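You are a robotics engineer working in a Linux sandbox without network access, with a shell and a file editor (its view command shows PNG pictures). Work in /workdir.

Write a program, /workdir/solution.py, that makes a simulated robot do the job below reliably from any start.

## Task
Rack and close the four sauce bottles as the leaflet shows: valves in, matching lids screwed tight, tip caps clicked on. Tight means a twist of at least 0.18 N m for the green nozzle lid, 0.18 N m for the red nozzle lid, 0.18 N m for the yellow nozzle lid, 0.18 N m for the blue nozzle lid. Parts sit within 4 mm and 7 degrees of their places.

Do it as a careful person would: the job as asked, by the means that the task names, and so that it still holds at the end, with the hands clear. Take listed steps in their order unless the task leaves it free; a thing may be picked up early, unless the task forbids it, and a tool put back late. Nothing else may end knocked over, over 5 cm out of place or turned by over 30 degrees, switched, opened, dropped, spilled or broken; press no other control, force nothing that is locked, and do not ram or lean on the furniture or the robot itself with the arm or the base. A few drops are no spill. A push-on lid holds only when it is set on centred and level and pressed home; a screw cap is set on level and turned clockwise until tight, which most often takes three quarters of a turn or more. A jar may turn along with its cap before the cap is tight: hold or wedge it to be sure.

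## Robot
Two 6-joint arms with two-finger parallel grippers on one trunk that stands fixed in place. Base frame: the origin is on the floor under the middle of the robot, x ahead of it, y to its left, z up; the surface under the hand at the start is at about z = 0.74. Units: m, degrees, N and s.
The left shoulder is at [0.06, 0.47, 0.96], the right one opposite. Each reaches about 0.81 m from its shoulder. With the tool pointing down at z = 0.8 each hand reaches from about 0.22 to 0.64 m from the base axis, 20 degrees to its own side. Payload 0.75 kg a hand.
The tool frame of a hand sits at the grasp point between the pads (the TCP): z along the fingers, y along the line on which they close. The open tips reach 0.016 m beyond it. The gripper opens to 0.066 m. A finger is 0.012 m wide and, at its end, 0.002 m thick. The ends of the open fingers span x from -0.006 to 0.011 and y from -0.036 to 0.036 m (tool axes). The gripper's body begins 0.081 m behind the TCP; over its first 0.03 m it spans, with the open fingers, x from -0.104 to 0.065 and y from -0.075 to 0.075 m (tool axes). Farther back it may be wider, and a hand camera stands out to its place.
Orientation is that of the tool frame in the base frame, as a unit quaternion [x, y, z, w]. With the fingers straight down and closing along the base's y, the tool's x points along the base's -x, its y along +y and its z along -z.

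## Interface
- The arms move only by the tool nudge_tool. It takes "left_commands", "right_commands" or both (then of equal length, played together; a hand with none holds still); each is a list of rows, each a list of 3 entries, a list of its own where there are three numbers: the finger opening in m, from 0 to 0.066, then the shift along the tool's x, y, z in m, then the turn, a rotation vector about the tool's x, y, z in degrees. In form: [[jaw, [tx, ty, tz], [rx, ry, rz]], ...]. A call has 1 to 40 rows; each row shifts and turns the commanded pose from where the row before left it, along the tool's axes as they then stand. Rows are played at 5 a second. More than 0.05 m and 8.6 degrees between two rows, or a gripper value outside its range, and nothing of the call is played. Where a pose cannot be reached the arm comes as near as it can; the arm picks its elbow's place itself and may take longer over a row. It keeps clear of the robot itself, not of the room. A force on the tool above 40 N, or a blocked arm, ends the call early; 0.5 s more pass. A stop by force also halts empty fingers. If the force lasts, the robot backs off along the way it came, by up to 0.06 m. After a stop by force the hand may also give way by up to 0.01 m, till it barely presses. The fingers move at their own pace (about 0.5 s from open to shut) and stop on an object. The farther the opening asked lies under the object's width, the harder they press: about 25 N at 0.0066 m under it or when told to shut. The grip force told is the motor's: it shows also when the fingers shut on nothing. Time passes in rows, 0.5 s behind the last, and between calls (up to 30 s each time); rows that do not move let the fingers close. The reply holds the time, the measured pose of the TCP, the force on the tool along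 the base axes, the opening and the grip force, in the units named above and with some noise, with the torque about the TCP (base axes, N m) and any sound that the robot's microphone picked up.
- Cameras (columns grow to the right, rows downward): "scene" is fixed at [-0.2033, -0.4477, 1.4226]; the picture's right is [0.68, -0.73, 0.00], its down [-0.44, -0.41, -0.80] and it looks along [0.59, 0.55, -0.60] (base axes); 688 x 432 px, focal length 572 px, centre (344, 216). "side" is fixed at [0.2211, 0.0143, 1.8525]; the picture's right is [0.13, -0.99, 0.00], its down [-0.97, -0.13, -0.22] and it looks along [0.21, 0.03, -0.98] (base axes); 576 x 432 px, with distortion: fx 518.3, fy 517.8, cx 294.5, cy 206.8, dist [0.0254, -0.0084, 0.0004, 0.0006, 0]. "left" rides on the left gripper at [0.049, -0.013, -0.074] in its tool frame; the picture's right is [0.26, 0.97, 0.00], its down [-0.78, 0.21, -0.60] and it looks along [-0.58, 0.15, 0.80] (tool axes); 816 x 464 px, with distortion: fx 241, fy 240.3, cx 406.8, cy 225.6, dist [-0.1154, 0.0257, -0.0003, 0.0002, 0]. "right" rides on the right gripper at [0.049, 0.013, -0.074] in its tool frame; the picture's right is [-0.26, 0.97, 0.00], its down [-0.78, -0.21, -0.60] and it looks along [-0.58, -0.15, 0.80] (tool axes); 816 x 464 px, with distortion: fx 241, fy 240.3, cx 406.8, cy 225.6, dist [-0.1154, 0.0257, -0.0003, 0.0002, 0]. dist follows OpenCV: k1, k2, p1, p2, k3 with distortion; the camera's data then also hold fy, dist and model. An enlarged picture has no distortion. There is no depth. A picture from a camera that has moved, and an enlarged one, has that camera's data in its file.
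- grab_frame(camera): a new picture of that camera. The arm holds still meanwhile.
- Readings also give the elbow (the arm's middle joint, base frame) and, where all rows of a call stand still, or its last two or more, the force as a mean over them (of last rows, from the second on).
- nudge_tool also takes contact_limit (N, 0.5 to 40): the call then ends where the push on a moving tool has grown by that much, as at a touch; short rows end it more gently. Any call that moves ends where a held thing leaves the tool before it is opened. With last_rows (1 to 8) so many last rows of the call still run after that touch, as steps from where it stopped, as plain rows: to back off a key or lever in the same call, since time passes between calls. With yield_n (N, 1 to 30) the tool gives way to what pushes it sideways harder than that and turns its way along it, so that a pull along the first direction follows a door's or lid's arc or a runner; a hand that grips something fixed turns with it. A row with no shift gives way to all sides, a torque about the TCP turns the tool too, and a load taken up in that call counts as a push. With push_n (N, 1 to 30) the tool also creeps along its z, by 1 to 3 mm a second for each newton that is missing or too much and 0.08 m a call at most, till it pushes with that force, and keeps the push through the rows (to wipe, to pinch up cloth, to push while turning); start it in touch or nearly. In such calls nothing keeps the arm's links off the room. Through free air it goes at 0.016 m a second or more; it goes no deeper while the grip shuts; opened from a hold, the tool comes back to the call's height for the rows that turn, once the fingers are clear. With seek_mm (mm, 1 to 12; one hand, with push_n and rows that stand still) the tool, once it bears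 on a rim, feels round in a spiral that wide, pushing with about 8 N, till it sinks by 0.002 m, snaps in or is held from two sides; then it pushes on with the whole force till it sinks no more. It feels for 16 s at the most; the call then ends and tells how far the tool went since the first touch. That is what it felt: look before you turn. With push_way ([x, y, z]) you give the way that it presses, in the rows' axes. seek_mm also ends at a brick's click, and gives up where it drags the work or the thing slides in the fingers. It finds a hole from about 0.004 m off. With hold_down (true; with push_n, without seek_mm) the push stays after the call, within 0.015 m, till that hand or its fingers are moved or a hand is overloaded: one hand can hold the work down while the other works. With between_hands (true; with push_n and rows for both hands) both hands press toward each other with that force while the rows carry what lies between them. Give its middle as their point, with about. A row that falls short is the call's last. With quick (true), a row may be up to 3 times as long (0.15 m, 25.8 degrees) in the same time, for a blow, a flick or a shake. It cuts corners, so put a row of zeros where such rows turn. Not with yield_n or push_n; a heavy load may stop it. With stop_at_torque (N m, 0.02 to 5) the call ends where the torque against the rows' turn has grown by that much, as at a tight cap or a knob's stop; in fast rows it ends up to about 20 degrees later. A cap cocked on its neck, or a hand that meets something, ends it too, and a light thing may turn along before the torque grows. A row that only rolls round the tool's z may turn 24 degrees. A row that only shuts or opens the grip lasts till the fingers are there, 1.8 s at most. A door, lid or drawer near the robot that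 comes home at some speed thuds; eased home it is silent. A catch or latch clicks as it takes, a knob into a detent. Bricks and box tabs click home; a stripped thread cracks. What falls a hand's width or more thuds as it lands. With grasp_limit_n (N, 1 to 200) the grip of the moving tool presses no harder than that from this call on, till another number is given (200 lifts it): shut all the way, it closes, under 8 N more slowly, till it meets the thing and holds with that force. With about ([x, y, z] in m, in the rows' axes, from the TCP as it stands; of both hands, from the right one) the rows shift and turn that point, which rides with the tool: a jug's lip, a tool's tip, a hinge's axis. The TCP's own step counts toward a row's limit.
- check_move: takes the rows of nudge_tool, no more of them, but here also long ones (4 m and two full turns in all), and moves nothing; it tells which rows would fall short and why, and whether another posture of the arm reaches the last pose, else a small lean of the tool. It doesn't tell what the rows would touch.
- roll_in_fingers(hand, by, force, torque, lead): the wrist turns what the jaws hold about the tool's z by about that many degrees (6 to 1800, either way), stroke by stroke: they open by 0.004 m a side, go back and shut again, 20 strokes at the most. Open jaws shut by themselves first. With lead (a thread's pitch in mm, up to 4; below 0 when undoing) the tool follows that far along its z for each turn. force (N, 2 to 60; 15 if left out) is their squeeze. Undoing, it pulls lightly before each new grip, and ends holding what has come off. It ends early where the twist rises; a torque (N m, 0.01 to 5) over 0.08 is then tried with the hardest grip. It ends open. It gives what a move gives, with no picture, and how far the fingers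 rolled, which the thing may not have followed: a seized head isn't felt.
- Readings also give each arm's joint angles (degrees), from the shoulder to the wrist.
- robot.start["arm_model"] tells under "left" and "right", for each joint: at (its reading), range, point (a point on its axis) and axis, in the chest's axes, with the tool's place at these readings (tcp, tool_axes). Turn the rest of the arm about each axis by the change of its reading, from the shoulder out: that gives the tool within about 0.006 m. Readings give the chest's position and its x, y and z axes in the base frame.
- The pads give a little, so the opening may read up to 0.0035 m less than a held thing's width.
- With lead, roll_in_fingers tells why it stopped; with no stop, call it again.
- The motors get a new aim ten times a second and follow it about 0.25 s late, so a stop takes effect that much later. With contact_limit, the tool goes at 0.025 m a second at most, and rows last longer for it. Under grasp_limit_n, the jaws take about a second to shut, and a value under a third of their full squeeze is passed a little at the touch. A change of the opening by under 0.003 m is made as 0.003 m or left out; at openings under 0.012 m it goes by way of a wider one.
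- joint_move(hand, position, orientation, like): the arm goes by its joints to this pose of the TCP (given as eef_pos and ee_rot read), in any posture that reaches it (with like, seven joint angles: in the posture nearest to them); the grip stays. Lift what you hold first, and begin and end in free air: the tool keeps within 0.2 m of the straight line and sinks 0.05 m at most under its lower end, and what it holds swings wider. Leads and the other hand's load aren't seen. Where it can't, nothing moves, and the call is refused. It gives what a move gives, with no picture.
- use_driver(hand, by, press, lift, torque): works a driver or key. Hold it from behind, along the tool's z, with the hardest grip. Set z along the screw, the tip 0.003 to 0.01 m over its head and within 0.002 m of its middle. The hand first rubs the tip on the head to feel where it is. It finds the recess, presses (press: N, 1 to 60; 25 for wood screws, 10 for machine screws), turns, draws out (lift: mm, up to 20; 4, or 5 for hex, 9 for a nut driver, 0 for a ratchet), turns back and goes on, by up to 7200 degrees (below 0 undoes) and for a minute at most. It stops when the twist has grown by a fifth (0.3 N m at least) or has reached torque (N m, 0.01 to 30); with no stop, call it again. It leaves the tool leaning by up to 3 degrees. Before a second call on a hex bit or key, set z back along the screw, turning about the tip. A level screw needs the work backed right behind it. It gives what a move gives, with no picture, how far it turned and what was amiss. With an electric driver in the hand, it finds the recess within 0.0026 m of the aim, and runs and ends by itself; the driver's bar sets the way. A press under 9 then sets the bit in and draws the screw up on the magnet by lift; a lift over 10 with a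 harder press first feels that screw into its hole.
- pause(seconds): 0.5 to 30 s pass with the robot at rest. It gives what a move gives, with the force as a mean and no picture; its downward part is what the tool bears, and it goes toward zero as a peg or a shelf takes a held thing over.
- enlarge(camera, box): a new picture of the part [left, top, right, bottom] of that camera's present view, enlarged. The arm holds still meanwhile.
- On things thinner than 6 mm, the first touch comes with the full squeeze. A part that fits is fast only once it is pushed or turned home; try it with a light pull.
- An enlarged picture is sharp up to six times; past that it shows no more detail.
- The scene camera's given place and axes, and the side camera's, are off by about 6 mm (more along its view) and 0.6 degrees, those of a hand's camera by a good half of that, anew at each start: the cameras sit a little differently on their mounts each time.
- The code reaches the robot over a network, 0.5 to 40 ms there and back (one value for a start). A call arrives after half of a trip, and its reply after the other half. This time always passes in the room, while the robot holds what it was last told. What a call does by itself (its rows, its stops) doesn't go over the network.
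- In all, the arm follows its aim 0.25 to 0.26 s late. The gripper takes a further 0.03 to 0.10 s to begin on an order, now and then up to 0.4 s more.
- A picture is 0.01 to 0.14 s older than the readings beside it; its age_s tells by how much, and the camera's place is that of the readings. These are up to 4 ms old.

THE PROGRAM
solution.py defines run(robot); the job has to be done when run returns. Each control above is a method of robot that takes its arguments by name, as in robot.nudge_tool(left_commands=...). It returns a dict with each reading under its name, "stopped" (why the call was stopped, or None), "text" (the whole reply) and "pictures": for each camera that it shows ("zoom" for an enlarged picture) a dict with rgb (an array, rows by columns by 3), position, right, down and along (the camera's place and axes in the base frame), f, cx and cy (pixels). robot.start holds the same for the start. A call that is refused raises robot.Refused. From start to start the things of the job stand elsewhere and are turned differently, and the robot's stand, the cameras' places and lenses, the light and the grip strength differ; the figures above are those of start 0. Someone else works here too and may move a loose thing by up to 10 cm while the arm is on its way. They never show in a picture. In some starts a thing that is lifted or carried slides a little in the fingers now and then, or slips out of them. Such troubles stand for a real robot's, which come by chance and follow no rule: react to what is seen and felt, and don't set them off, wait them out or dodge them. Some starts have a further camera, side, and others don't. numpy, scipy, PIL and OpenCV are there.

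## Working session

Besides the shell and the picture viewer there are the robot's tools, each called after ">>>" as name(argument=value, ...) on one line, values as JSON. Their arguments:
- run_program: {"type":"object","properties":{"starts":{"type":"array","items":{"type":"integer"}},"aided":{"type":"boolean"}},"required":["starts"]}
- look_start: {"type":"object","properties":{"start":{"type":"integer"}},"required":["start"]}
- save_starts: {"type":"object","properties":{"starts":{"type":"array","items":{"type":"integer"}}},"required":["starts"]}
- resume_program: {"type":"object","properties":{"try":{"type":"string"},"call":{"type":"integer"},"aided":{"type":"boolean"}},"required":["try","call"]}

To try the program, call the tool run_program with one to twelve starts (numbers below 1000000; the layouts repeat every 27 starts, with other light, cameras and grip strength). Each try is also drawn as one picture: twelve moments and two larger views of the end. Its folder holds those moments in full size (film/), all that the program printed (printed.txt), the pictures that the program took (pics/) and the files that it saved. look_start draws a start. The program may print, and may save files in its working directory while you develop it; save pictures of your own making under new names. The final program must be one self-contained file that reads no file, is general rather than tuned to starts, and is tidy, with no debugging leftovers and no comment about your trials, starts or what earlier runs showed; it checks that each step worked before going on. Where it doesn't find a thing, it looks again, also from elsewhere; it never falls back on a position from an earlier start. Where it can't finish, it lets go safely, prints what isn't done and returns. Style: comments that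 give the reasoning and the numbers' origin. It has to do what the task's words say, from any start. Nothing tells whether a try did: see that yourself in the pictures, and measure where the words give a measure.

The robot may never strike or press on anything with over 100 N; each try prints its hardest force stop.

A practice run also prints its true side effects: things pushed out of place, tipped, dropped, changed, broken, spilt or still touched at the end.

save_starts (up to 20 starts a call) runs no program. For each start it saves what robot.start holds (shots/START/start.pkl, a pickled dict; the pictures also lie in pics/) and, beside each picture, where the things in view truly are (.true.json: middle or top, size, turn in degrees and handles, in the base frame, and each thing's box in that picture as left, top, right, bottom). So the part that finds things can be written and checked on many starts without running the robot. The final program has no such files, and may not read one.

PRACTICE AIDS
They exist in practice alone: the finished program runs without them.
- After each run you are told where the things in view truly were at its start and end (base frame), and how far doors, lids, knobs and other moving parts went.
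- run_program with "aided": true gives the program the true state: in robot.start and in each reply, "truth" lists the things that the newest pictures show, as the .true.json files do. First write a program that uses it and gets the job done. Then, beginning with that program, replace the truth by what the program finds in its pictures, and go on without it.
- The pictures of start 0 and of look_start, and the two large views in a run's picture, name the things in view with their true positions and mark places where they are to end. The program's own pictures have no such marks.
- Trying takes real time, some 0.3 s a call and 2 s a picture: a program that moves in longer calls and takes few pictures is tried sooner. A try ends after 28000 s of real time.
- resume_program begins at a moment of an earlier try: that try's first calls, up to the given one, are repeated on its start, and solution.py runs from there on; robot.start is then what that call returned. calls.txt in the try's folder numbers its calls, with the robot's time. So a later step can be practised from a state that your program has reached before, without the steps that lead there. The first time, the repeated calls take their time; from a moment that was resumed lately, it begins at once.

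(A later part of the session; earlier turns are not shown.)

```bash
cd /workdir && cat src/f_scene.py src/g_bench.py
```

```text
# ------------------------------------------------------ finding and calibrating

# How far an arm's errors may go: joint offsets, sag per N m, shift and turn of its foot.
ARM_SPREAD = np.r_[np.radians([1, 1.5, 1.5, 3, 3, 3, 0.01, 0.2, 0.3, 0.7, 1, 0.01]), [6 * MM] * 3, np.radians([0.5] * 3)]
# What that error model leaves unexplained of a camera's place and aim.
EYE_SPREAD = np.r_[[0.5 * MM] * 3, np.radians([0.1] * 3)]
# Hue and saturation of the sauces through the bottles' walls: mint, red wine jus, mustard, aioli.
SAUCES = np.array([(92, 0.44), (2, 0.42), (40, 0.72), (40, 0.18)])
# Points of the table that are mostly bare, for the grey balance.
BARE = np.array([(x, y, TABLE) for x in np.arange(0.25, 0.65, 0.015) for y in np.arange(-0.3, 0.4, 0.015)])


def lever(point, pivot):
    """How a shift and turn of the pivot shifts and turns the point."""
    out = np.eye(6)
    out[:3, 3:] = np.cross(np.eye(3), point - pivot).T
    return out


def spread_of(thing, across, upward, degrees):
    """How far a thing may be off along and about its own axes. A round one shows
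    no yaw on its end, and may have rolled round by 10 degrees on its side."""
    yaw = degrees if not thing.round else 10 if thing.angle % 180 else 0.005
    return np.r_[across, across, upward, np.radians([degrees, degrees, yaw])]


def racks_by_labels(view):
    """Poses of the rack at which at least three of its four labels are seen in their row."""
    spots = [blobs(view, colour, 12) for colour in COLOURS]
    spots = [view.at_height(s[:, :2], TABLE + BASE.height) if len(s) else np.full((1, 3), 9.0) for s in spots]
    found = []
    for i, j in itertools.combinations(range(4), 2):
        for a, b in itertools.product(spots[i], spots[j]):
            way = (a - b) / (SLOTS[i] - SLOTS[j])
            scale = np.linalg.norm(way)
            if 0.75 < scale < 1.35 and way[1] > 0.9 * scale:
                row = a + np.outer(SLOTS - SLOTS[i], way)
                misses = np.array([np.linalg.norm(s - p, axis=1).min() for s, p in zip(spots, row)])
                if (misses < 0.012).sum() >= 3:
                    # A row that seems too long is nearer to the camera than the table was thought to be.
                    middle = view.eye[:3, 3] + (row.mean(0) - view.eye[:3, 3]) / scale
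                    frame = level(*middle, np.arctan2(-way[0], way[1])) @ pose((-BASE.prints[0, :2].mean(), 0, -BASE.height))
                    found.append((np.minimum(misses, 0.012).sum(), frame))
    return [frame for _, frame in sorted(found, key=lambda entry: entry[0])]


def fit_thing(view, thing, blockers, reach, spread, frame=None):
    """Search for a thing within reach of its believed pose, then fit it to the edges."""
    frame = thing.frame if frame is None else frame
    colour = None if thing.kind == "bottle" else thing.colour
    found = search(view, frame, thing.bodies, blockers, reach, reach, colour) if reach else frame
    fit = refine(view, found, thing.bodies, spread, blockers, reach=8, prior=frame)
    return refine(view, fit.frame, thing.bodies, spread, blockers, reach=3, prior=frame)


def evidence(views, thing, blockers):
    """The share of a thing's edges that the three views which see it best do show."""
    counts = [len(visible_edges(view, thing.frame, thing.bodies, blockers, 3)[0]) for view in views]
    fits = [fit_thing(views[k], thing, blockers, 3 * MM, spread_of(thing, 2 * MM, 2 * MM, 0.5)) for k in np.argsort(counts)[-3:]]
    return float(np.mean([fit.share for fit in fits if fit.count] or [0]))


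def fit_mount(arm, views):
    """Where the camera sits on the hand, from the open fingers' outline. In the mean of
    several pictures the fingers stay sharp and all behind them is blurred."""
    view = copy.copy(views[0])
    view.smooth = np.mean([v.smooth for v in views], axis=0)
    view.eye, view.blockers = arm.told_mounts[0], []
    bodies, spread = BODIES["fingers"], [4 * MM] * 3 + [0.003] * 3
    found = search(view, pose(), bodies, (), 0.008, 0.014)
    fit = refine(view, refine(view, found, bodies, spread).frame, bodies, spread, reach=3, prior=found)
    if fit.share < 0.6:
        raise Trouble(f"the {arm.hand} camera does not show its fingers plainly")
    arm.mount = inv(fit.frame) @ view.eye


def adjust(arms, sightings):
    """Fit the arms' errors and the upright things' places and yaws to all sightings,
    each a view, a thing, and its fit in that camera's frame."""
    things = list(dict.fromkeys(sighting[1] for sighting in sightings))
    views = list(dict.fromkeys(sighting[0] for sighting in sightings))
    first = 18 * len(arms)
    stiffness = np.r_[np.tile(ARM_SPREAD ** -2.0, len(arms)), np.full(3 * len(things), 1.0)]
    for doubt in (1e4, 100, 20, 12, 12):
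        normal = np.diag(stiffness)
        force = -stiffness * np.r_[np.ravel([arm.error for arm in arms]), np.zeros(3 * len(things))]
        by_view = {}
        for view in views:
            arm = view.arm
            arm.place_view(view)
            _, points, hinges = arm.chain.links(view.joints + arm.error[:6])
            joints = np.hstack([np.cross(hinges, view.eye[:3, 3] - points), hinges]).T
            by_view[view] = np.hstack(
                [joints, joints * arm.chain.weight(view.joints), lever(view.eye[:3, 3], arm.chain.shoulder)])
        for view, thing, fit in sightings:
            at = view.eye @ fit.frame
            axes, eye = np.kron(np.eye(2), at[:3, :3]), lever(at[:3, 3], view.eye[:3, 3])
            information = axes @ fit.information @ axes.T
            soften = np.linalg.inv(np.eye(6) + information @ (eye * EYE_SPREAD ** 2) @ eye.T)
            step = np.r_[thing.place - at[:3, 3], turn_vector(thing.frame[:3, :3] @ at[:3, :3].T)]
            step[5] *= not thing.round
            information, pull = soften @ information, soften @ (axes @ fit.pull - information @ step)
            # A sighting that disagrees with the rest counts for less.
            trust = 1 / (1 + pull @ np.linalg.solve(information + np.diag(np.repeat([1e4, 100], 3)), pull) / doubt)
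            slopes = np.zeros((6, len(force)))
            own, its = 18 * arms.index(view.arm), first + 3 * things.index(thing)
            slopes[:, own:own + 18] = -eye @ by_view[view]
            slopes[[0, 1, 5], [its, its + 1, its + 2]] = 1, 1, not thing.round
            normal += trust * slopes.T @ information @ slopes
            force += trust * slopes.T @ pull
        step = np.linalg.solve(normal, force)
        for arm, change in zip(arms, step[:first].reshape(-1, 18)):
            arm.error = arm.error + change
        for thing, (x, y, yaw) in zip(things, step[first:].reshape(-1, 3)):
            thing.frame = pose(thing.place + (x, y, 0), turn(UP * yaw) @ thing.frame[:3, :3])
    for view in views:
        view.arm.place_view(view)


class Chart:
    """A grid over the table on which several views vote for where a thing stands."""

    def __init__(self, views, middle, half, cell=2.5 * MM):
        self.views, self.cell = views, cell
        self.xs, self.ys = (np.arange(m - h, m + h, cell) for m, h in zip(middle, half))

    def layer(self, view, height, blockers):
        """The grid's pixels at that height over the table, and a weight for each: none where
        it is hidden, most where it is seen from near and from above."""
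        points = np.stack(np.meshgrid(self.xs, self.ys, [TABLE + height], indexing="ij"), -1).reshape(-1, 3)
        uv = view.project(points)
        coarse = np.stack(np.meshgrid(*(np.arange(2.5, n, 6) for n in view.size)), -1)
        free = in_sight(view, view.at_height(coarse, TABLE + max(height - 0.01, 0)), view.blockers + blockers, 2 * MM)
        free = view.sample(free.reshape(coarse.shape[:2]).astype(np.float32), (uv.reshape(len(self.xs), -1, 2) - 2.5) / 6)
        weight = (view.eye[2, 3] - TABLE - height) ** 2 / ((points - view.eye[:3, 3]) ** 2).sum(1) ** 2 * view.inside(uv)
        return uv.reshape(len(self.xs), -1, 2), (weight.reshape(free.shape) * (free > 0.9)).astype(np.float32)

    def band(self, inner, outer):
        """A kernel over the ring between two radii, and each of its cells' offsets."""
        offsets = np.mgrid[[slice(-int(outer / self.cell) - 1, int(outer / self.cell) + 2)] * 2] * self.cell
        radius = np.hypot(*offsets)
        kernel = np.clip(np.minimum(radius - inner, outer - radius) / self.cell + 0.5, 0, 1)
        return (kernel / kernel.sum()).astype(np.float32), offsets / (radius + 1e-9)

    def rings(self, height, radius, blockers):
        """How plainly a level circle at that height shows around each cell."""
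        kernel, (u, v) = self.band(radius - 2.5 * MM, radius + 2.5 * MM)
        votes = weights = 0
        for view in self.views:
            uv, weight = self.layer(view, height, blockers)
            yy, xy, xx = edge_tensor(view.sample(view.smooth, uv))
            # An edge counts by the cosine of twice its angle with the circle, so clutter cancels.
            scale = weight / (xx + yy + 0.5)
            votes += (cv2.filter2D((xx - yy) * scale, -1, kernel * (u * u - v * v))
                      + cv2.filter2D(2 * xy * scale, -1, kernel * 2 * u * v))
            weights += cv2.filter2D(weight, -1, kernel)
        return votes / (weights + 3)

    def discs(self, colours, radius, blockers):
        """For each colour, how well a low part of that radius and colour, with none
        of that colour around it, explains the pictures at each cell."""
        layers = [(view, *self.layer(view, 9 * MM, blockers)) for view in self.views]
        inside, around = self.band(-1, 0.75 * radius)[0], self.band(radius + 6 * MM, radius + 13 * MM)[0]
        weights = sum(weight for _, _, weight in layers)
        scores = {}
        for colour in colours:
            votes = sum(view.sample(view.mask(colour), uv) * weight for view, uv, weight in layers)
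            share = [cv2.filter2D(votes, -1, k) / (cv2.filter2D(weights, -1, k) + 1.5) for k in (inside, around)]
            scores[colour] = share[0] - 1.5 * share[1]
        return scores

    def peaks(self, score, count, apart_by):
        """The highest peaks: score and place."""
        score, found = score.copy(), []
        for _ in range(count):
            i, j = np.unravel_index(score.argmax(), score.shape)
            found.append((float(score[i, j]), np.array([self.xs[i], self.ys[j], TABLE])))
            score[np.hypot(self.xs[:, None] - self.xs[i], self.ys - self.ys[j]) < apart_by] = -1
        return found


def find_plate(chart, blockers):
    """Score and pose of the best row of four rings the size of the plate's holes."""
    rings = chart.rings(PLATE.height, PLATE.holes[0, 2], blockers)
    best = []
    for yaw in np.radians(np.arange(-30, 31, 1.5)):
        shifts = np.outer(SLOTS / chart.cell, [np.cos(yaw), -np.sin(yaw)])
        row = np.mean([cv2.warpAffine(rings, np.c_[np.eye(2), shift], rings.shape[::-1]) for shift in shifts], axis=0)
        score, place = chart.peaks(row, 1, 0)[0]
        best.append((score, level(*place, yaw)))
    return max(best, key=lambda entry: entry[0])


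def find_leaflet(views, rack):
    """The pose behind the rack at which the card's outline is brighter inside than outside."""
    outline = join([line_edges(a, b, 0.04) for a, b in LEAFLET.lines])[0]
    middle = np.mean(CARD, axis=0) * MM
    best = np.array([0.15, 0, 0])
    for steps, count, band in (((0.011, 0.013, 0.04), 9, 0.07), ((0.003, 0.003, 0.012), 5, 0.025)):
        grid = best + np.array(list(itertools.product(range(-count, count + 1), repeat=3))) * steps
        points = np.vstack([middle + (outline - middle) * scale for scale in (1 - band, 1 + band)])
        turns = Rotation.from_rotvec(grid[:, 2:] * UP).as_matrix()
        points = carry(rack.frame, (points @ turns.transpose(0, 2, 1) + (grid * [1, 1, 0])[:, None]).reshape(-1, 3))
        total = 0
        for view in views:
            uv = view.project(points)
            # The dilation wipes out the print; the black fingers and all else that is dark tell nothing.
            bright = np.log(cv2.dilate(view.smooth.min(2), np.ones((3, 3))) + 10)
            seen = view.sample(bright, uv.reshape(len(grid), -1, 2))
            valid = view.inside(uv).reshape(seen.shape) & (seen > np.percentile(bright, 98) - 1.1)
            inner, outer = np.split(seen, 2, axis=1)
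            total += (np.clip(inner - outer, -0.2, 0.2) * np.logical_and(*np.split(valid, 2, axis=1))).sum(1)
        best = grid[total.argmax()]
    return rack.frame @ level(best[0], best[1], 0, best[2])


def sauce_misses(views, bottle, blockers):
    """How far the tint of a bottle's body is from that of each sauce."""
    seen = [np.zeros((1, 3))]
    for view in views:
        toward = np.arctan2(*(view.eye[:3, 3] - bottle.place)[1::-1])
        points = np.array([(0.028 * np.cos(toward + a), 0.028 * np.sin(toward + a), z)
                           for a in np.linspace(-0.9, 0.9, 7) for z in np.arange(0.015, 0.085, 0.01)]) + bottle.place
        uv = view.project(points)[in_sight(view, points, view.blockers + blockers, 2 * MM)]
        if len(uv):
            seen.append(view.sample(view.hsv, uv)[:, 0])
    hue, saturation, _ = np.vstack(seen).T
    tint = saturation * np.exp(1j * np.radians(hue))
    return np.abs(np.median(tint.real) + 1j * np.median(tint.imag) - SAUCES[:, 1] * np.exp(1j * np.radians(SAUCES[:, 0])))


# ------------------------------------------------------------------ the bench

KINDS = ("plate", "bottle", "valve", "lid", "cap")
# Where each arm looks from: x and y from the rack's middle (y toward its own side), height,
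# heading (toward its own side) and tilt. The poses differ in every joint, so that the
# pictures tell the joints' errors apart, and together they cover that half of the table.
LOOKOUTS = [(-0.13, 0.10, 0.99, -20, 12), (-0.17, 0.02, 0.96, -15, 35), (-0.16, 0.15, 0.95, -50, 45),
            (-0.06, 0.18, 0.97, -65, 22), (-0.10, 0.03, 0.96, 15, 20), (-0.24, 0.05, 1.02, -25, 0),
            (-0.22, 0.30, 1.04, 0, 10), (0.0, 0.27, 1.04, -5, 18), (-0.03, 0.40, 1.06, -75, 15)]
# More of them, steeply from above, for a part that the others do not show.
OVERHEADS = [(x, y, 1.0, heading, 10) for x, y, heading in (
    (-0.2, 0.0, -60), (-0.2, 0.15, 0), (-0.2, 0.33, -90), (-0.08, 0.3, 40), (0.05, 0.25, -20),
    (0.14, 0.33, -60), (-0.02, 0.12, -40), (-0.12, 0.2, -110))]
# The least share of its edges that far views must show of a part; a cap is only a few pixels wide.
PLAIN = {"bottle": 0.4, "valve": 0.35, "lid": 0.45, "cap": 0.2}
# A near picture shows half or more of the edges of a part that is there, a third of one that is not.
SEEN = 0.4


class Bench:
    """The arms, what is known of the things on the table, and the looking that it comes from."""

    def __init__(self, robot):
        self.arms = [Arm(robot, hand) for hand in HANDS]
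        self.plate = Thing("plate", pose())
        self.parts = [self.plate] + [Thing(kind, pose(), "orange" if kind == "valve" else colour)
                                     for kind in KINDS[1:] for colour in COLOURS]
        # The things whose places are known, and those that a glance has wrongly taken for gone.
        self.things, self.trusted = [], {}
        self.furniture = FURNITURE
        self.sightings = []
        self.rack = self.leaflet = None

    def lost(self):
        return [part for part in self.parts if part not in self.things]

    def loose(self):
        held = [arm.held for arm in self.arms]
        return [part for part in self.parts if part in self.things and part.on is None and part not in held]

    def lose(self, *parts):
        self.things = [thing for thing in self.things if thing not in parts]
        for part in parts:
            part.on, part.done = None, False

    def bodies(self, but=()):
        for arm in self.arms:
            if arm.held:
                arm.held.frame = arm.tool @ arm.in_hand
        return bodies_of(self.things, but)

    # Getting about.

    def other(self, arm):
        return self.arms[1 - self.arms.index(arm)]

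    def in_reach(self, arm, goal):
        """The goal, drawn toward the shoulder as far as is needed."""
        inward = unit((arm.chain.shoulder - goal[:3, 3]) * [1, 1, 0])
        poses = np.array([pose(inward * pull) @ goal for pull in np.arange(0, 0.25, 0.01)])
        return poses[(posture(arm, poses)[2] > 0.012).argmax()]

    def home(self, arm):
        """High on the arm's own side, out of the other's way."""
        return pose((0.36, 0.42 * arm.side, 1.09), tool_axes(-10 * arm.side, 10))

    def gaps(self, arm):
        """A function that tells the arm's clearance at poses."""
        obstacles = self.bodies([arm.held]) + self.furniture
        held = (arm.held, arm.in_hand) if arm.held else None
        return lambda poses: clearance(arm, poses, arm.jaw or arm.width, obstacles, held, self.other(arm))

    def travel(self, arm, goal):
        corners = route(arm.tool, goal, self.gaps(arm), self.rack.place[:2] + EDGES if arm.held else None)
        if corners is None:
            raise Trouble(f"the {arm.hand} arm finds no free way to {goal[:3, 3].round(3)}")
        arm.move(*corners)
        if apart(arm.tool, goal)[0] > 0.015:
            raise Trouble(f"the {arm.hand} arm did not get to {goal[:3, 3].round(3)}")

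    def rise(self, arm, least=0.0):
        """Go straight up, by at least so much, until the hand is clear of all things."""
        poses = np.array([raised(arm.tool, lift) for lift in np.arange(least, least + 0.09, 0.005)])
        best = np.minimum(self.gaps(arm)(poses), 0.01).argmax()
        if best or least:
            arm.move(self.in_reach(arm, poses[best]) if posture(arm, poses)[2][best] < 0 else poses[best], step=0.02)

    def park(self, arm):
        if apart(arm.tool, self.home(arm))[0] > 0.03:
            self.travel(arm, self.home(arm))

    # Looking from afar.

    def sight(self, view, thing, reach, frame=None):
        """Note where a view shows a thing that may be off by reach; tells whether it does."""
        self.sightings = [s for s in self.sightings if s[:2] != (view, thing)]
        spread = spread_of(thing, max(reach, 3 * MM), max(reach, 3 * MM), max(reach / 0.003, 1))
        fit = fit_thing(view, thing, self.bodies([thing]), reach, spread, frame)
        if fit.share > 0.5 and fit.count > 15:
            fit.frame = inv(view.eye) @ fit.frame
            self.sightings.append((view, thing, fit))
            return True
        return False

    def sight_rack(self, view):
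        return any(self.sight(view, self.rack, 0.012, frame) for frame in racks_by_labels(view)[:1])

    def sight_all(self, views, things, reach):
        """Sight the things in the views that are near enough to them, and fit everything anew."""
        for thing, view in itertools.product(things, views):
            if np.linalg.norm(thing.place - view.eye[:3, 3]) < 0.55:
                self.sight(view, thing, reach)
        adjust(self.arms, self.sightings)
        for view in views:
            view.arm.place_view(view)

    def find_rack(self):
        for arm, x, y in itertools.product(self.arms, (0.34, 0.27, 0.41), (0.12, 0.2)):
            arm.move(self.in_reach(arm, pose((x, y * arm.side, 1.05), tool_axes(-15 * arm.side, 15))))
            view = arm.view()
            view.balance(BARE)
            for frame in racks_by_labels(view)[:1]:
                self.rack = Thing("rack", level(*frame[:2, 3]))
                if self.sight_rack(view):
                    self.things.append(self.rack)
                    return
            arm.move(self.home(arm))
        raise Trouble("the rack's base is not to be seen")

    def look_around(self, arm, lookouts):
        """Yield the arm's views from those lookouts that it can get to."""
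        self.park(self.other(arm))
        for x, y, z, heading, tilt in lookouts:
            place = (max(self.rack.place[0] + x, 0.27), self.rack.place[1] + y * arm.side, z)
            goals = np.array([self.in_reach(arm, pose(place + UP * lift, tool_axes(heading * arm.side, tilt)))
                              for lift in (0, 0.03, 0.06)])
            free = self.gaps(arm)(goals) > 0.03
            if free.any():
                # Before the leaflet is found, the straight legs between the lookouts are the safe ones.
                self.travel(arm, goals[free.argmax()]) if self.leaflet else arm.move(goals[free.argmax()])
                yield arm.view()

    def chart(self, views):
        return Chart(views, self.rack.place[:2] + (0.01, 0.03), (0.31, 0.45))

    def detect(self, chart, kind):
        """Place the lost parts of a kind where the chart's views show them; gives those found."""
        wanted = [part for part in self.lost() if part.kind == kind]
        if not wanted:
            return []
        if kind == "plate":
            score, self.plate.frame = find_plate(chart, self.bodies())
            # The row of holes scores about 0.65.
            self.things += wanted * (score > 0.4)
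        elif kind == "bottle":
            rims = chart.rings(BOTTLE.height, 19.5 * MM, self.leaflet.placed())
            # Rim and outline together score over 1.1 for a bottle and under 0.9 for anything else.
            found = [part for vote, share, part in self.candidates(chart, rims, wanted[0], 8) if vote + share > 0.98]
            found = found[:len(wanted)]
            misses = [sauce_misses(chart.views, bottle, self.bodies() + bodies_of(found, [bottle])) for bottle in found]
            for part, bottle in zip(min(itertools.permutations(wanted, len(found)), key=lambda order: sum(
                    miss[COLOURS.index(part.colour)] for miss, part in zip(misses, order))), found):
                part.frame = bottle.frame
                self.things.append(part)
        else:
            for colour, votes in chart.discs({part.colour for part in wanted}, wanted[0].shape.radius, self.bodies()).items():
                own = [part for part in wanted if part.colour == colour]
                found = [part for vote, _, part in self.candidates(chart, votes, own[0], len(own) + 4) if vote > 0.35]
                for part, seen in zip(own, found):
                    part.frame = seen.frame
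                    self.things.append(part)
        return [part for part in wanted if part in self.things]

    def candidates(self, chart, votes, like, count):
        """Vote, share of edges seen, and a stand-in, for the peaks where such a part may stand; best first."""
        found = []
        for vote, place in chart.peaks(votes, count, like.shape.radius + 0.02):
            part = like.at(level(*place))
            taken = [np.linalg.norm((thing.place - place)[:2]) < thing.shape.radius for thing in self.things if thing.round]
            if vote > 0.2 and not any(taken):
                found.append((vote, evidence(chart.views, part, self.bodies()), part))
        return sorted((entry for entry in found if entry[1] > PLAIN[like.kind]), key=lambda entry: -entry[0] * (entry[1] + 0.2))

    def survey(self):
        """Find the rack, calibrate the arms on it, and then on each further thing that is found."""
        for arm in self.arms:
            arm.anchor()
        play({arm: arm.aims(spaced([arm.tool, self.in_reach(arm, raised(arm.tool, max(0, 1.05 - arm.tool[2, 3]))),
                                    self.home(arm)])) for arm in self.arms})
        self.find_rack()
        views = []
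        for arm in self.arms:
            own = []
            for view in self.look_around(arm, LOOKOUTS):
                own.append(view)
                view.balance(BARE)
                if self.sight_rack(view):
                    adjust(self.arms, self.sightings)
            arm.move(self.home(arm))
            arm.picture.gains = np.median([view.gains for view in own], axis=0)
            fit_mount(arm, own)
            adjust(self.arms, self.sightings)
            views += own
        self.take_stock(views)

    def take_stock(self, views):
        """Find all things in the views, the large ones first, since they hide the small ones."""
        self.sight_all(views, [self.rack], 0.008)
        chart = self.chart(views)
        self.sight_all(views, [self.rack] + self.detect(chart, "plate"), 0.005)
        self.leaflet = Thing("leaflet", find_leaflet(views, self.rack))
        self.things.append(self.leaflet)
        self.sight_all(views, self.detect(chart, "bottle"), 0.004)
        for kind in ("lid", "valve", "cap"):
            self.sight_all(views, self.detect(chart, kind), 0)
        self.furniture = FURNITURE + [(block, pose(self.rack.place * [1, 1, 0])) for block, _ in NEIGHBOURS]

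    def seek(self):
        """Look for the lost parts, first with the arm on whose side they were, then from elsewhere."""
        before = {part: part.place.copy() for part in self.lost()}
        side = sum(place[1] - self.rack.place[1] for place in before.values())
        views = []
        for lookouts, arm in itertools.product((LOOKOUTS, OVERHEADS), sorted(self.arms, key=lambda arm: -arm.side * side)):
            if self.lost():
                views += self.look_around(arm, lookouts)
                for kind in ("plate", "bottle", "lid", "valve", "cap"):
                    self.detect(self.chart(views), kind)
        self.trusted.update({part: place for part, place in before.items() if np.linalg.norm(part.place - place) < 0.01})

    # Looking from near by.

    def look(self, arm, thing, reach, spread, points=None, view=None, frame=None):
        """Fit a thing as this arm sees it now, in an enlarged picture of it or of some points of it."""
        self.bodies()
        points = thing.corners() if points is None else points
        view = view or arm.zoom(np.vstack([points + shift for shift in reach * np.r_[np.eye(3), -np.eye(3)]]))
        return fit_thing(view, thing, self.bodies([thing]), reach, spread, frame)

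    def locate(self, arm, part, reach, view=None):
        """Correct the place of a part that stands upright; one that is not seen there is lost."""
        for reach, view in ((reach, view), (0.012, None)):
            fit = self.look(arm, part, reach, spread_of(part, reach, 3 * MM, 0.4), view=view)
            if fit.share > SEEN:
                part.frame = level(*fit.frame[:3, 3])
                return
        self.lose(part)
        raise Trouble(f"the {part.name} is not seen where it was")

    def gone(self, view, part):
        """Whether a view that has a clear sight of a loose part's place shows it empty."""
        shape, blockers = part.shape, self.bodies([part])
        points = carry(part.frame, shape.skin * [0.4, 0.4, 0.6] if part.round else shape.skin)
        clear = in_sight(view, points, view.blockers + blockers, 4 * MM) & view.inside(view.project(points), 20)
        other, sight = self.other(view.arm), part.place - view.eye[:3, 3]
        middles, radii = arm_balls(other, other.tool[None], other.jaw)
        if clear.mean() < 0.7 or np.linalg.norm(sight) > 0.36 or any(
                np.linalg.norm(np.cross(middles[0] - view.eye[:3, 3], unit(sight)), axis=1) < radii + 0.03):
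            return False
        if part.kind in ("bottle", "plate"):
            return fit_thing(view, part, blockers, 5 * MM, spread_of(part, 5 * MM, 3 * MM, 1)).share < 0.3
        return view.sample(view.mask(part.colour), view.project(points[clear])).mean() < 0.2

    def glance(self, arm):
        """A wide picture, in which the loose parts nearby must still be where they were."""
        view = arm.view()
        gone = [part for part in self.loose()
                if np.linalg.norm(part.place - self.trusted.get(part, 0)) > 0.01 and self.gone(view, part)]
        if gone:
            self.lose(*gone)
            raise Trouble("no longer where it was: " + ", ".join(part.name for part in gone))
        return view
```

```bash
cd /workdir && cat src/h_work.py
```

```text
# ------------------------------------------------------------- choosing grips

# The point of the pads that holds things, in the tool's frame.
PAD = np.array([4.5, 0, 11]) * MM
TILTS, HEADINGS = np.arange(0, 61, 5), np.arange(-180, 180, 10)
# Room around the hand: the least that will do, enough to look no further, and all that is of use.
LEAST, ENOUGH, AMPLE = 2.5 * MM, 7 * MM, 15 * MM


class Handling:
    """How a kind of part is handled, in mm: how high on it the pads take it, their opening for
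    that and the width that they then read; the height of its seat on the thing below, how far
    above that it begins to enter, and how far above it is clear of that thing; its weight in N."""

    def __init__(self, height, jaw, width, seat, entry, clear, weight=0.0):
        self.height, self.jaw, self.width, self.seat, self.entry, self.clear = (
            np.array([height, jaw, width, seat, entry, clear]) * MM)
        self.weight = weight


# A bottle is taken by its neck, a valve by its stem, a lid by its nozzle's cone. A bottle's seat is
# the base, under the plate; a lid's is where it rests on the thread before it is turned.
HANDLING = {"bottle": Handling(126, 62, 41.2, -42.5, 52.5, 66, 2.0), "valve": Handling(19, 32, 12.5, 125.3, 8.7, 21),
            "lid": Handling(26, 40, 24.2, 127, 9.2, 31), "cap": Handling(12, 34, 14.8, 43.5, 9.4, 21)}
# A tight lid's foot on its bottle.
TIGHT_AT = 120.5 * MM


def grip_pose(place, heading, tilt):
    axes = tool_axes(heading, tilt)
    return pose(place - axes @ PAD, axes)


GRIP_POSES = np.array([grip_pose(np.zeros(3), heading, tilt) for tilt in TILTS for heading in HEADINGS])


def headroom(part):
    """How far above its grip the fingers wait: over the part, and over a lid that may stand beside it."""
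    height = HANDLING[part.kind].height
    return max(part.shape.height - height + 0.014, TABLE + LID.height + 0.012 - part.place[2] - height)


def cone_height(tilt):
    """The height of PAD on a lid when the fingertips' lower corners all but rest on its top (17.8 mm)."""
    return (17.8 + 5 * np.cos(np.radians(tilt)) + 4.15 * np.sin(np.radians(tilt)) + 1.5) * MM


def off_bearing(arm, place):
    """Degrees by which each heading differs from the way from the arm's shoulder to a place."""
    x, y, _ = place - arm.chain.shoulder
    return np.abs((HEADINGS - np.degrees(np.arctan2(y, x)) + 180) % 360 - 180)


class Grips:
    """The room that each tilt and heading leaves an arm at a place, and the best heading for each tilt."""

    def __init__(self, arm, place, room):
        self.arm, self.place = arm, place
        # Where there is room anyway, a hand that points away from its shoulder is the steadiest.
        liking = np.where(off_bearing(arm, place) < 95, room - 3e-5 * off_bearing(arm, place), -2)
        self.headings, self.liking = HEADINGS[liking.argmax(1)], liking.max(1)
        self.room = room[np.arange(len(TILTS)), liking.argmax(1)]


class Move:
    """The best way for one arm to take a part at one place and set it at another. The part stays
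    upright, so the tilt is the same at both; near 20 degrees the camera sees the work best."""

    def __init__(self, take, put):
        liking = (np.minimum(take.liking, put.liking) + 0.2 * np.maximum(take.liking, put.liking)
                  - 5e-5 * np.abs(TILTS - 20))
        k = liking.argmax()
        self.arm, self.tilt, self.liking, self.room = take.arm, TILTS[k], liking[k], min(take.room[k], put.room[k])
        self.take_heading, self.put_heading, self.place = take.headings[k], put.headings[k], put.place


def best_move(takes, puts):
    return max(map(Move, takes, puts), key=lambda move: move.liking)


class Planner(Bench):
    """Chooses arms, grips and places."""

    def stack(self, place):
        return [thing for thing in self.things if thing.round and np.linalg.norm((thing.place - place)[:2]) < 0.015]

    def room(self, arm, poses, jaw, rise, but):
        """The room at each pose and up to rise above it. The fingertips have to come near the table, so that
        only counts for the hand's body; a nearly straight arm is unsteady, so its reach to spare counts too."""
        obstacles = self.bodies(but) + self.furniture[1:]
        gaps = [clearance(arm, raised(poses, lift), jaw, obstacles) for lift in np.linspace(0, rise, 3)]
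        body = (poses[:, 2, :3] @ BODY_BALLS[:, :3].T - BODY_BALLS[:, 3]).min(1) + poses[:, 2, 3] - TABLE
        return np.min([*gaps, body, 0.6 * posture(arm, poses)[2]], axis=0).clip(max=AMPLE)

    def grips(self, part, place, rise, but=()):
        """Each arm's grips on the part, were it at that place."""
        how = HANDLING[part.kind]
        poses, but = pose(place + UP * how.height) @ GRIP_POSES, [part, *but, *self.stack(place)]
        return [Grips(arm, place, self.room(arm, poses, how.jaw, rise, but).reshape(len(TILTS), -1)) for arm in self.arms]

    def takes(self, part, place=None, but=()):
        place = part.place if place is None else place
        return self.grips(part, place, headroom(part.at(pose(place))), but)

    def spots(self, part, near):
        """Free places for a part, well within the table's edges and 0.035 m apart, the nearest first."""
        grid = np.array(list(itertools.product(np.arange(-0.23, 0.17, 0.01), np.arange(-0.32, 0.38, 0.01), [0])))
        grid = grid + self.rack.place * [1, 1, 0] + UP * TABLE
        free = np.min([shape.distance(carry(inv(at), grid + UP * 0.005))
                       for shape, at in self.bodies([part]) + self.furniture[1:]], axis=0)
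        grid = grid[free > part.shape.radius + 0.035]
        while len(grid):
            spot = grid[np.linalg.norm((grid - near)[:, :2], axis=1).argmin()]
            grid = grid[np.linalg.norm(grid - spot, axis=1) > 0.035]
            yield spot

    def plan(self, part, seat, but=()):
        """The room on a part's way to its seat, and the first move of that way: to the seat itself,
        or to a spot where either arm can take it anew."""
        takes, puts = self.takes(part, but=but), self.grips(part, seat, HANDLING[part.kind].clear, but)
        move = best_move(takes, puts)
        best = (move.room, move)
        # A second move has its own risk, so it has to give 2 mm more room.
        hope = min(max(grips.room.max() for grips in both) for both in (takes, puts)) - 2 * MM
        between_arms = np.array([max(0.33, self.rack.place[0] - 0.2), 0, TABLE])
        for spot in itertools.islice(self.spots(part, between_arms), 10):
            if best[0] >= min(ENOUGH, hope):
                break
            there = self.takes(part, spot, but)
            move = best_move(takes, there)
            best = max(best, (min(move.room, best_move(there, puts).room) - 2 * MM, move), key=lambda entry: entry[0])
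        return best

    def in_the_way(self, room_without, places):
        """The loose parts near these places that have to go for room_without(parts) to be enough."""
        def distance(part):
            return min(np.linalg.norm((part.place - place)[:2]) for place in places)

        away = sorted((part for part in self.loose() if part.round and 0.01 < distance(part) < 0.25), key=distance)
        wanted = min(ENOUGH, room_without(away)) - 2 * MM
        for part in away[::-1]:
            if room_without([other for other in away if other is not part]) >= wanted:
                away.remove(part)
        return away

    def aside(self, part, room_without, others):
        """A move that takes a part to the nearest spot where it is in nobody's way."""
        takes, frame, wanted = self.takes(part), part.frame, min(ENOUGH, room_without([part] + others)) - 2 * MM
        for spot in itertools.islice(self.spots(part, part.place), 60):
            part.frame = level(*spot)
            helps = room_without(others) >= wanted
            part.frame = frame
            if helps:
                move = best_move(takes, self.takes(part, spot))
                if move.room >= max(LEAST, min(ENOUGH, max(grips.room.max() for grips in takes)) - 2 * MM):
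                    return move
        raise Trouble(f"the {part.name} is in the way, and there is no place for it")

    def plate_way(self):
        """The plate's poses: lifted, before the pins, over them (7 mm above their tips), and on the posts."""
        seat = self.rack.frame @ pose((0, 0, BASE.height + POST.profile[1, 1]))
        over = raised(seat, 0.026)
        return raised(self.plate.frame, over[2, 3] - self.plate.place[2]), pose((-0.03, 0, 0)) @ over, over, seat

    def plate_grips(self, but=()):
        """The room on the plate's way, and for each arm its grip across the tab at its own end."""
        corners = [self.plate.frame, *self.plate_way()]
        way = np.concatenate([along(a, b) for a, b in zip(corners, corners[1:])])
        but = [self.plate, self.rack, *but]
        skin = np.vstack([carry(frame, PLATE.skin) for frame in way])
        rooms, grips = [shape.distance(carry(inv(at), skin)).min() for shape, at in self.bodies(but)], {}
        for arm in self.arms:
            choices = np.array([grip_pose(np.array([0, arm.side * 0.164, 0.008]), -90 * arm.side, tilt) for tilt in TILTS])
            room = self.room(arm, (way[:, None] @ choices).reshape(-1, 4, 4), TAB_JAW, 0.03, but)
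            room = room.reshape(len(way), -1).min(0)
            best = (room - 5e-5 * np.abs(TILTS - 25)).argmax()
            rooms.append(room[best])
            grips[arm] = choices[best]
        return min(rooms), grips

    def strokes(self, lid):
        """The arm, the tilt, and the first and last heading that turn a lid farthest in one clockwise stroke."""
        headings, found = np.arange(175, -180, -5), []
        for arm, tilt in itertools.product(self.arms, TILTS):
            poses = np.array([grip_pose(lid.place + UP * (cone_height(tilt) - 0.006), h, tilt) for h in headings])
            free = self.room(arm, poses, HANDLING["lid"].jaw, 0.012, self.stack(lid.place)) > 5 * MM
            ends = np.flatnonzero(np.diff(np.r_[False, free, False])).reshape(-1, 2)
            for first, last in zip(headings[ends[:, 0]], headings[ends[:, 1] - 1]):
                # Over more than 120 degrees the arm's errors would drag the bottle about.
                half = min(first - last, 120) / 2
                # An upright hand presses with less strain on its wrist.
                found.append((half - 0.25 * tilt, arm, tilt, (first + last) / 2 + half, (first + last) / 2 - half))
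        found = [entry for entry in found if entry[3] - entry[4] >= 20]
        if not found:
            raise Trouble(f"no arm has room to turn the {lid.name}")
        return max(found, key=lambda entry: entry[0])[1:]


# The plate's tabs are 30 mm wide.
TAB, TAB_JAW = 0.0298, 0.052
```

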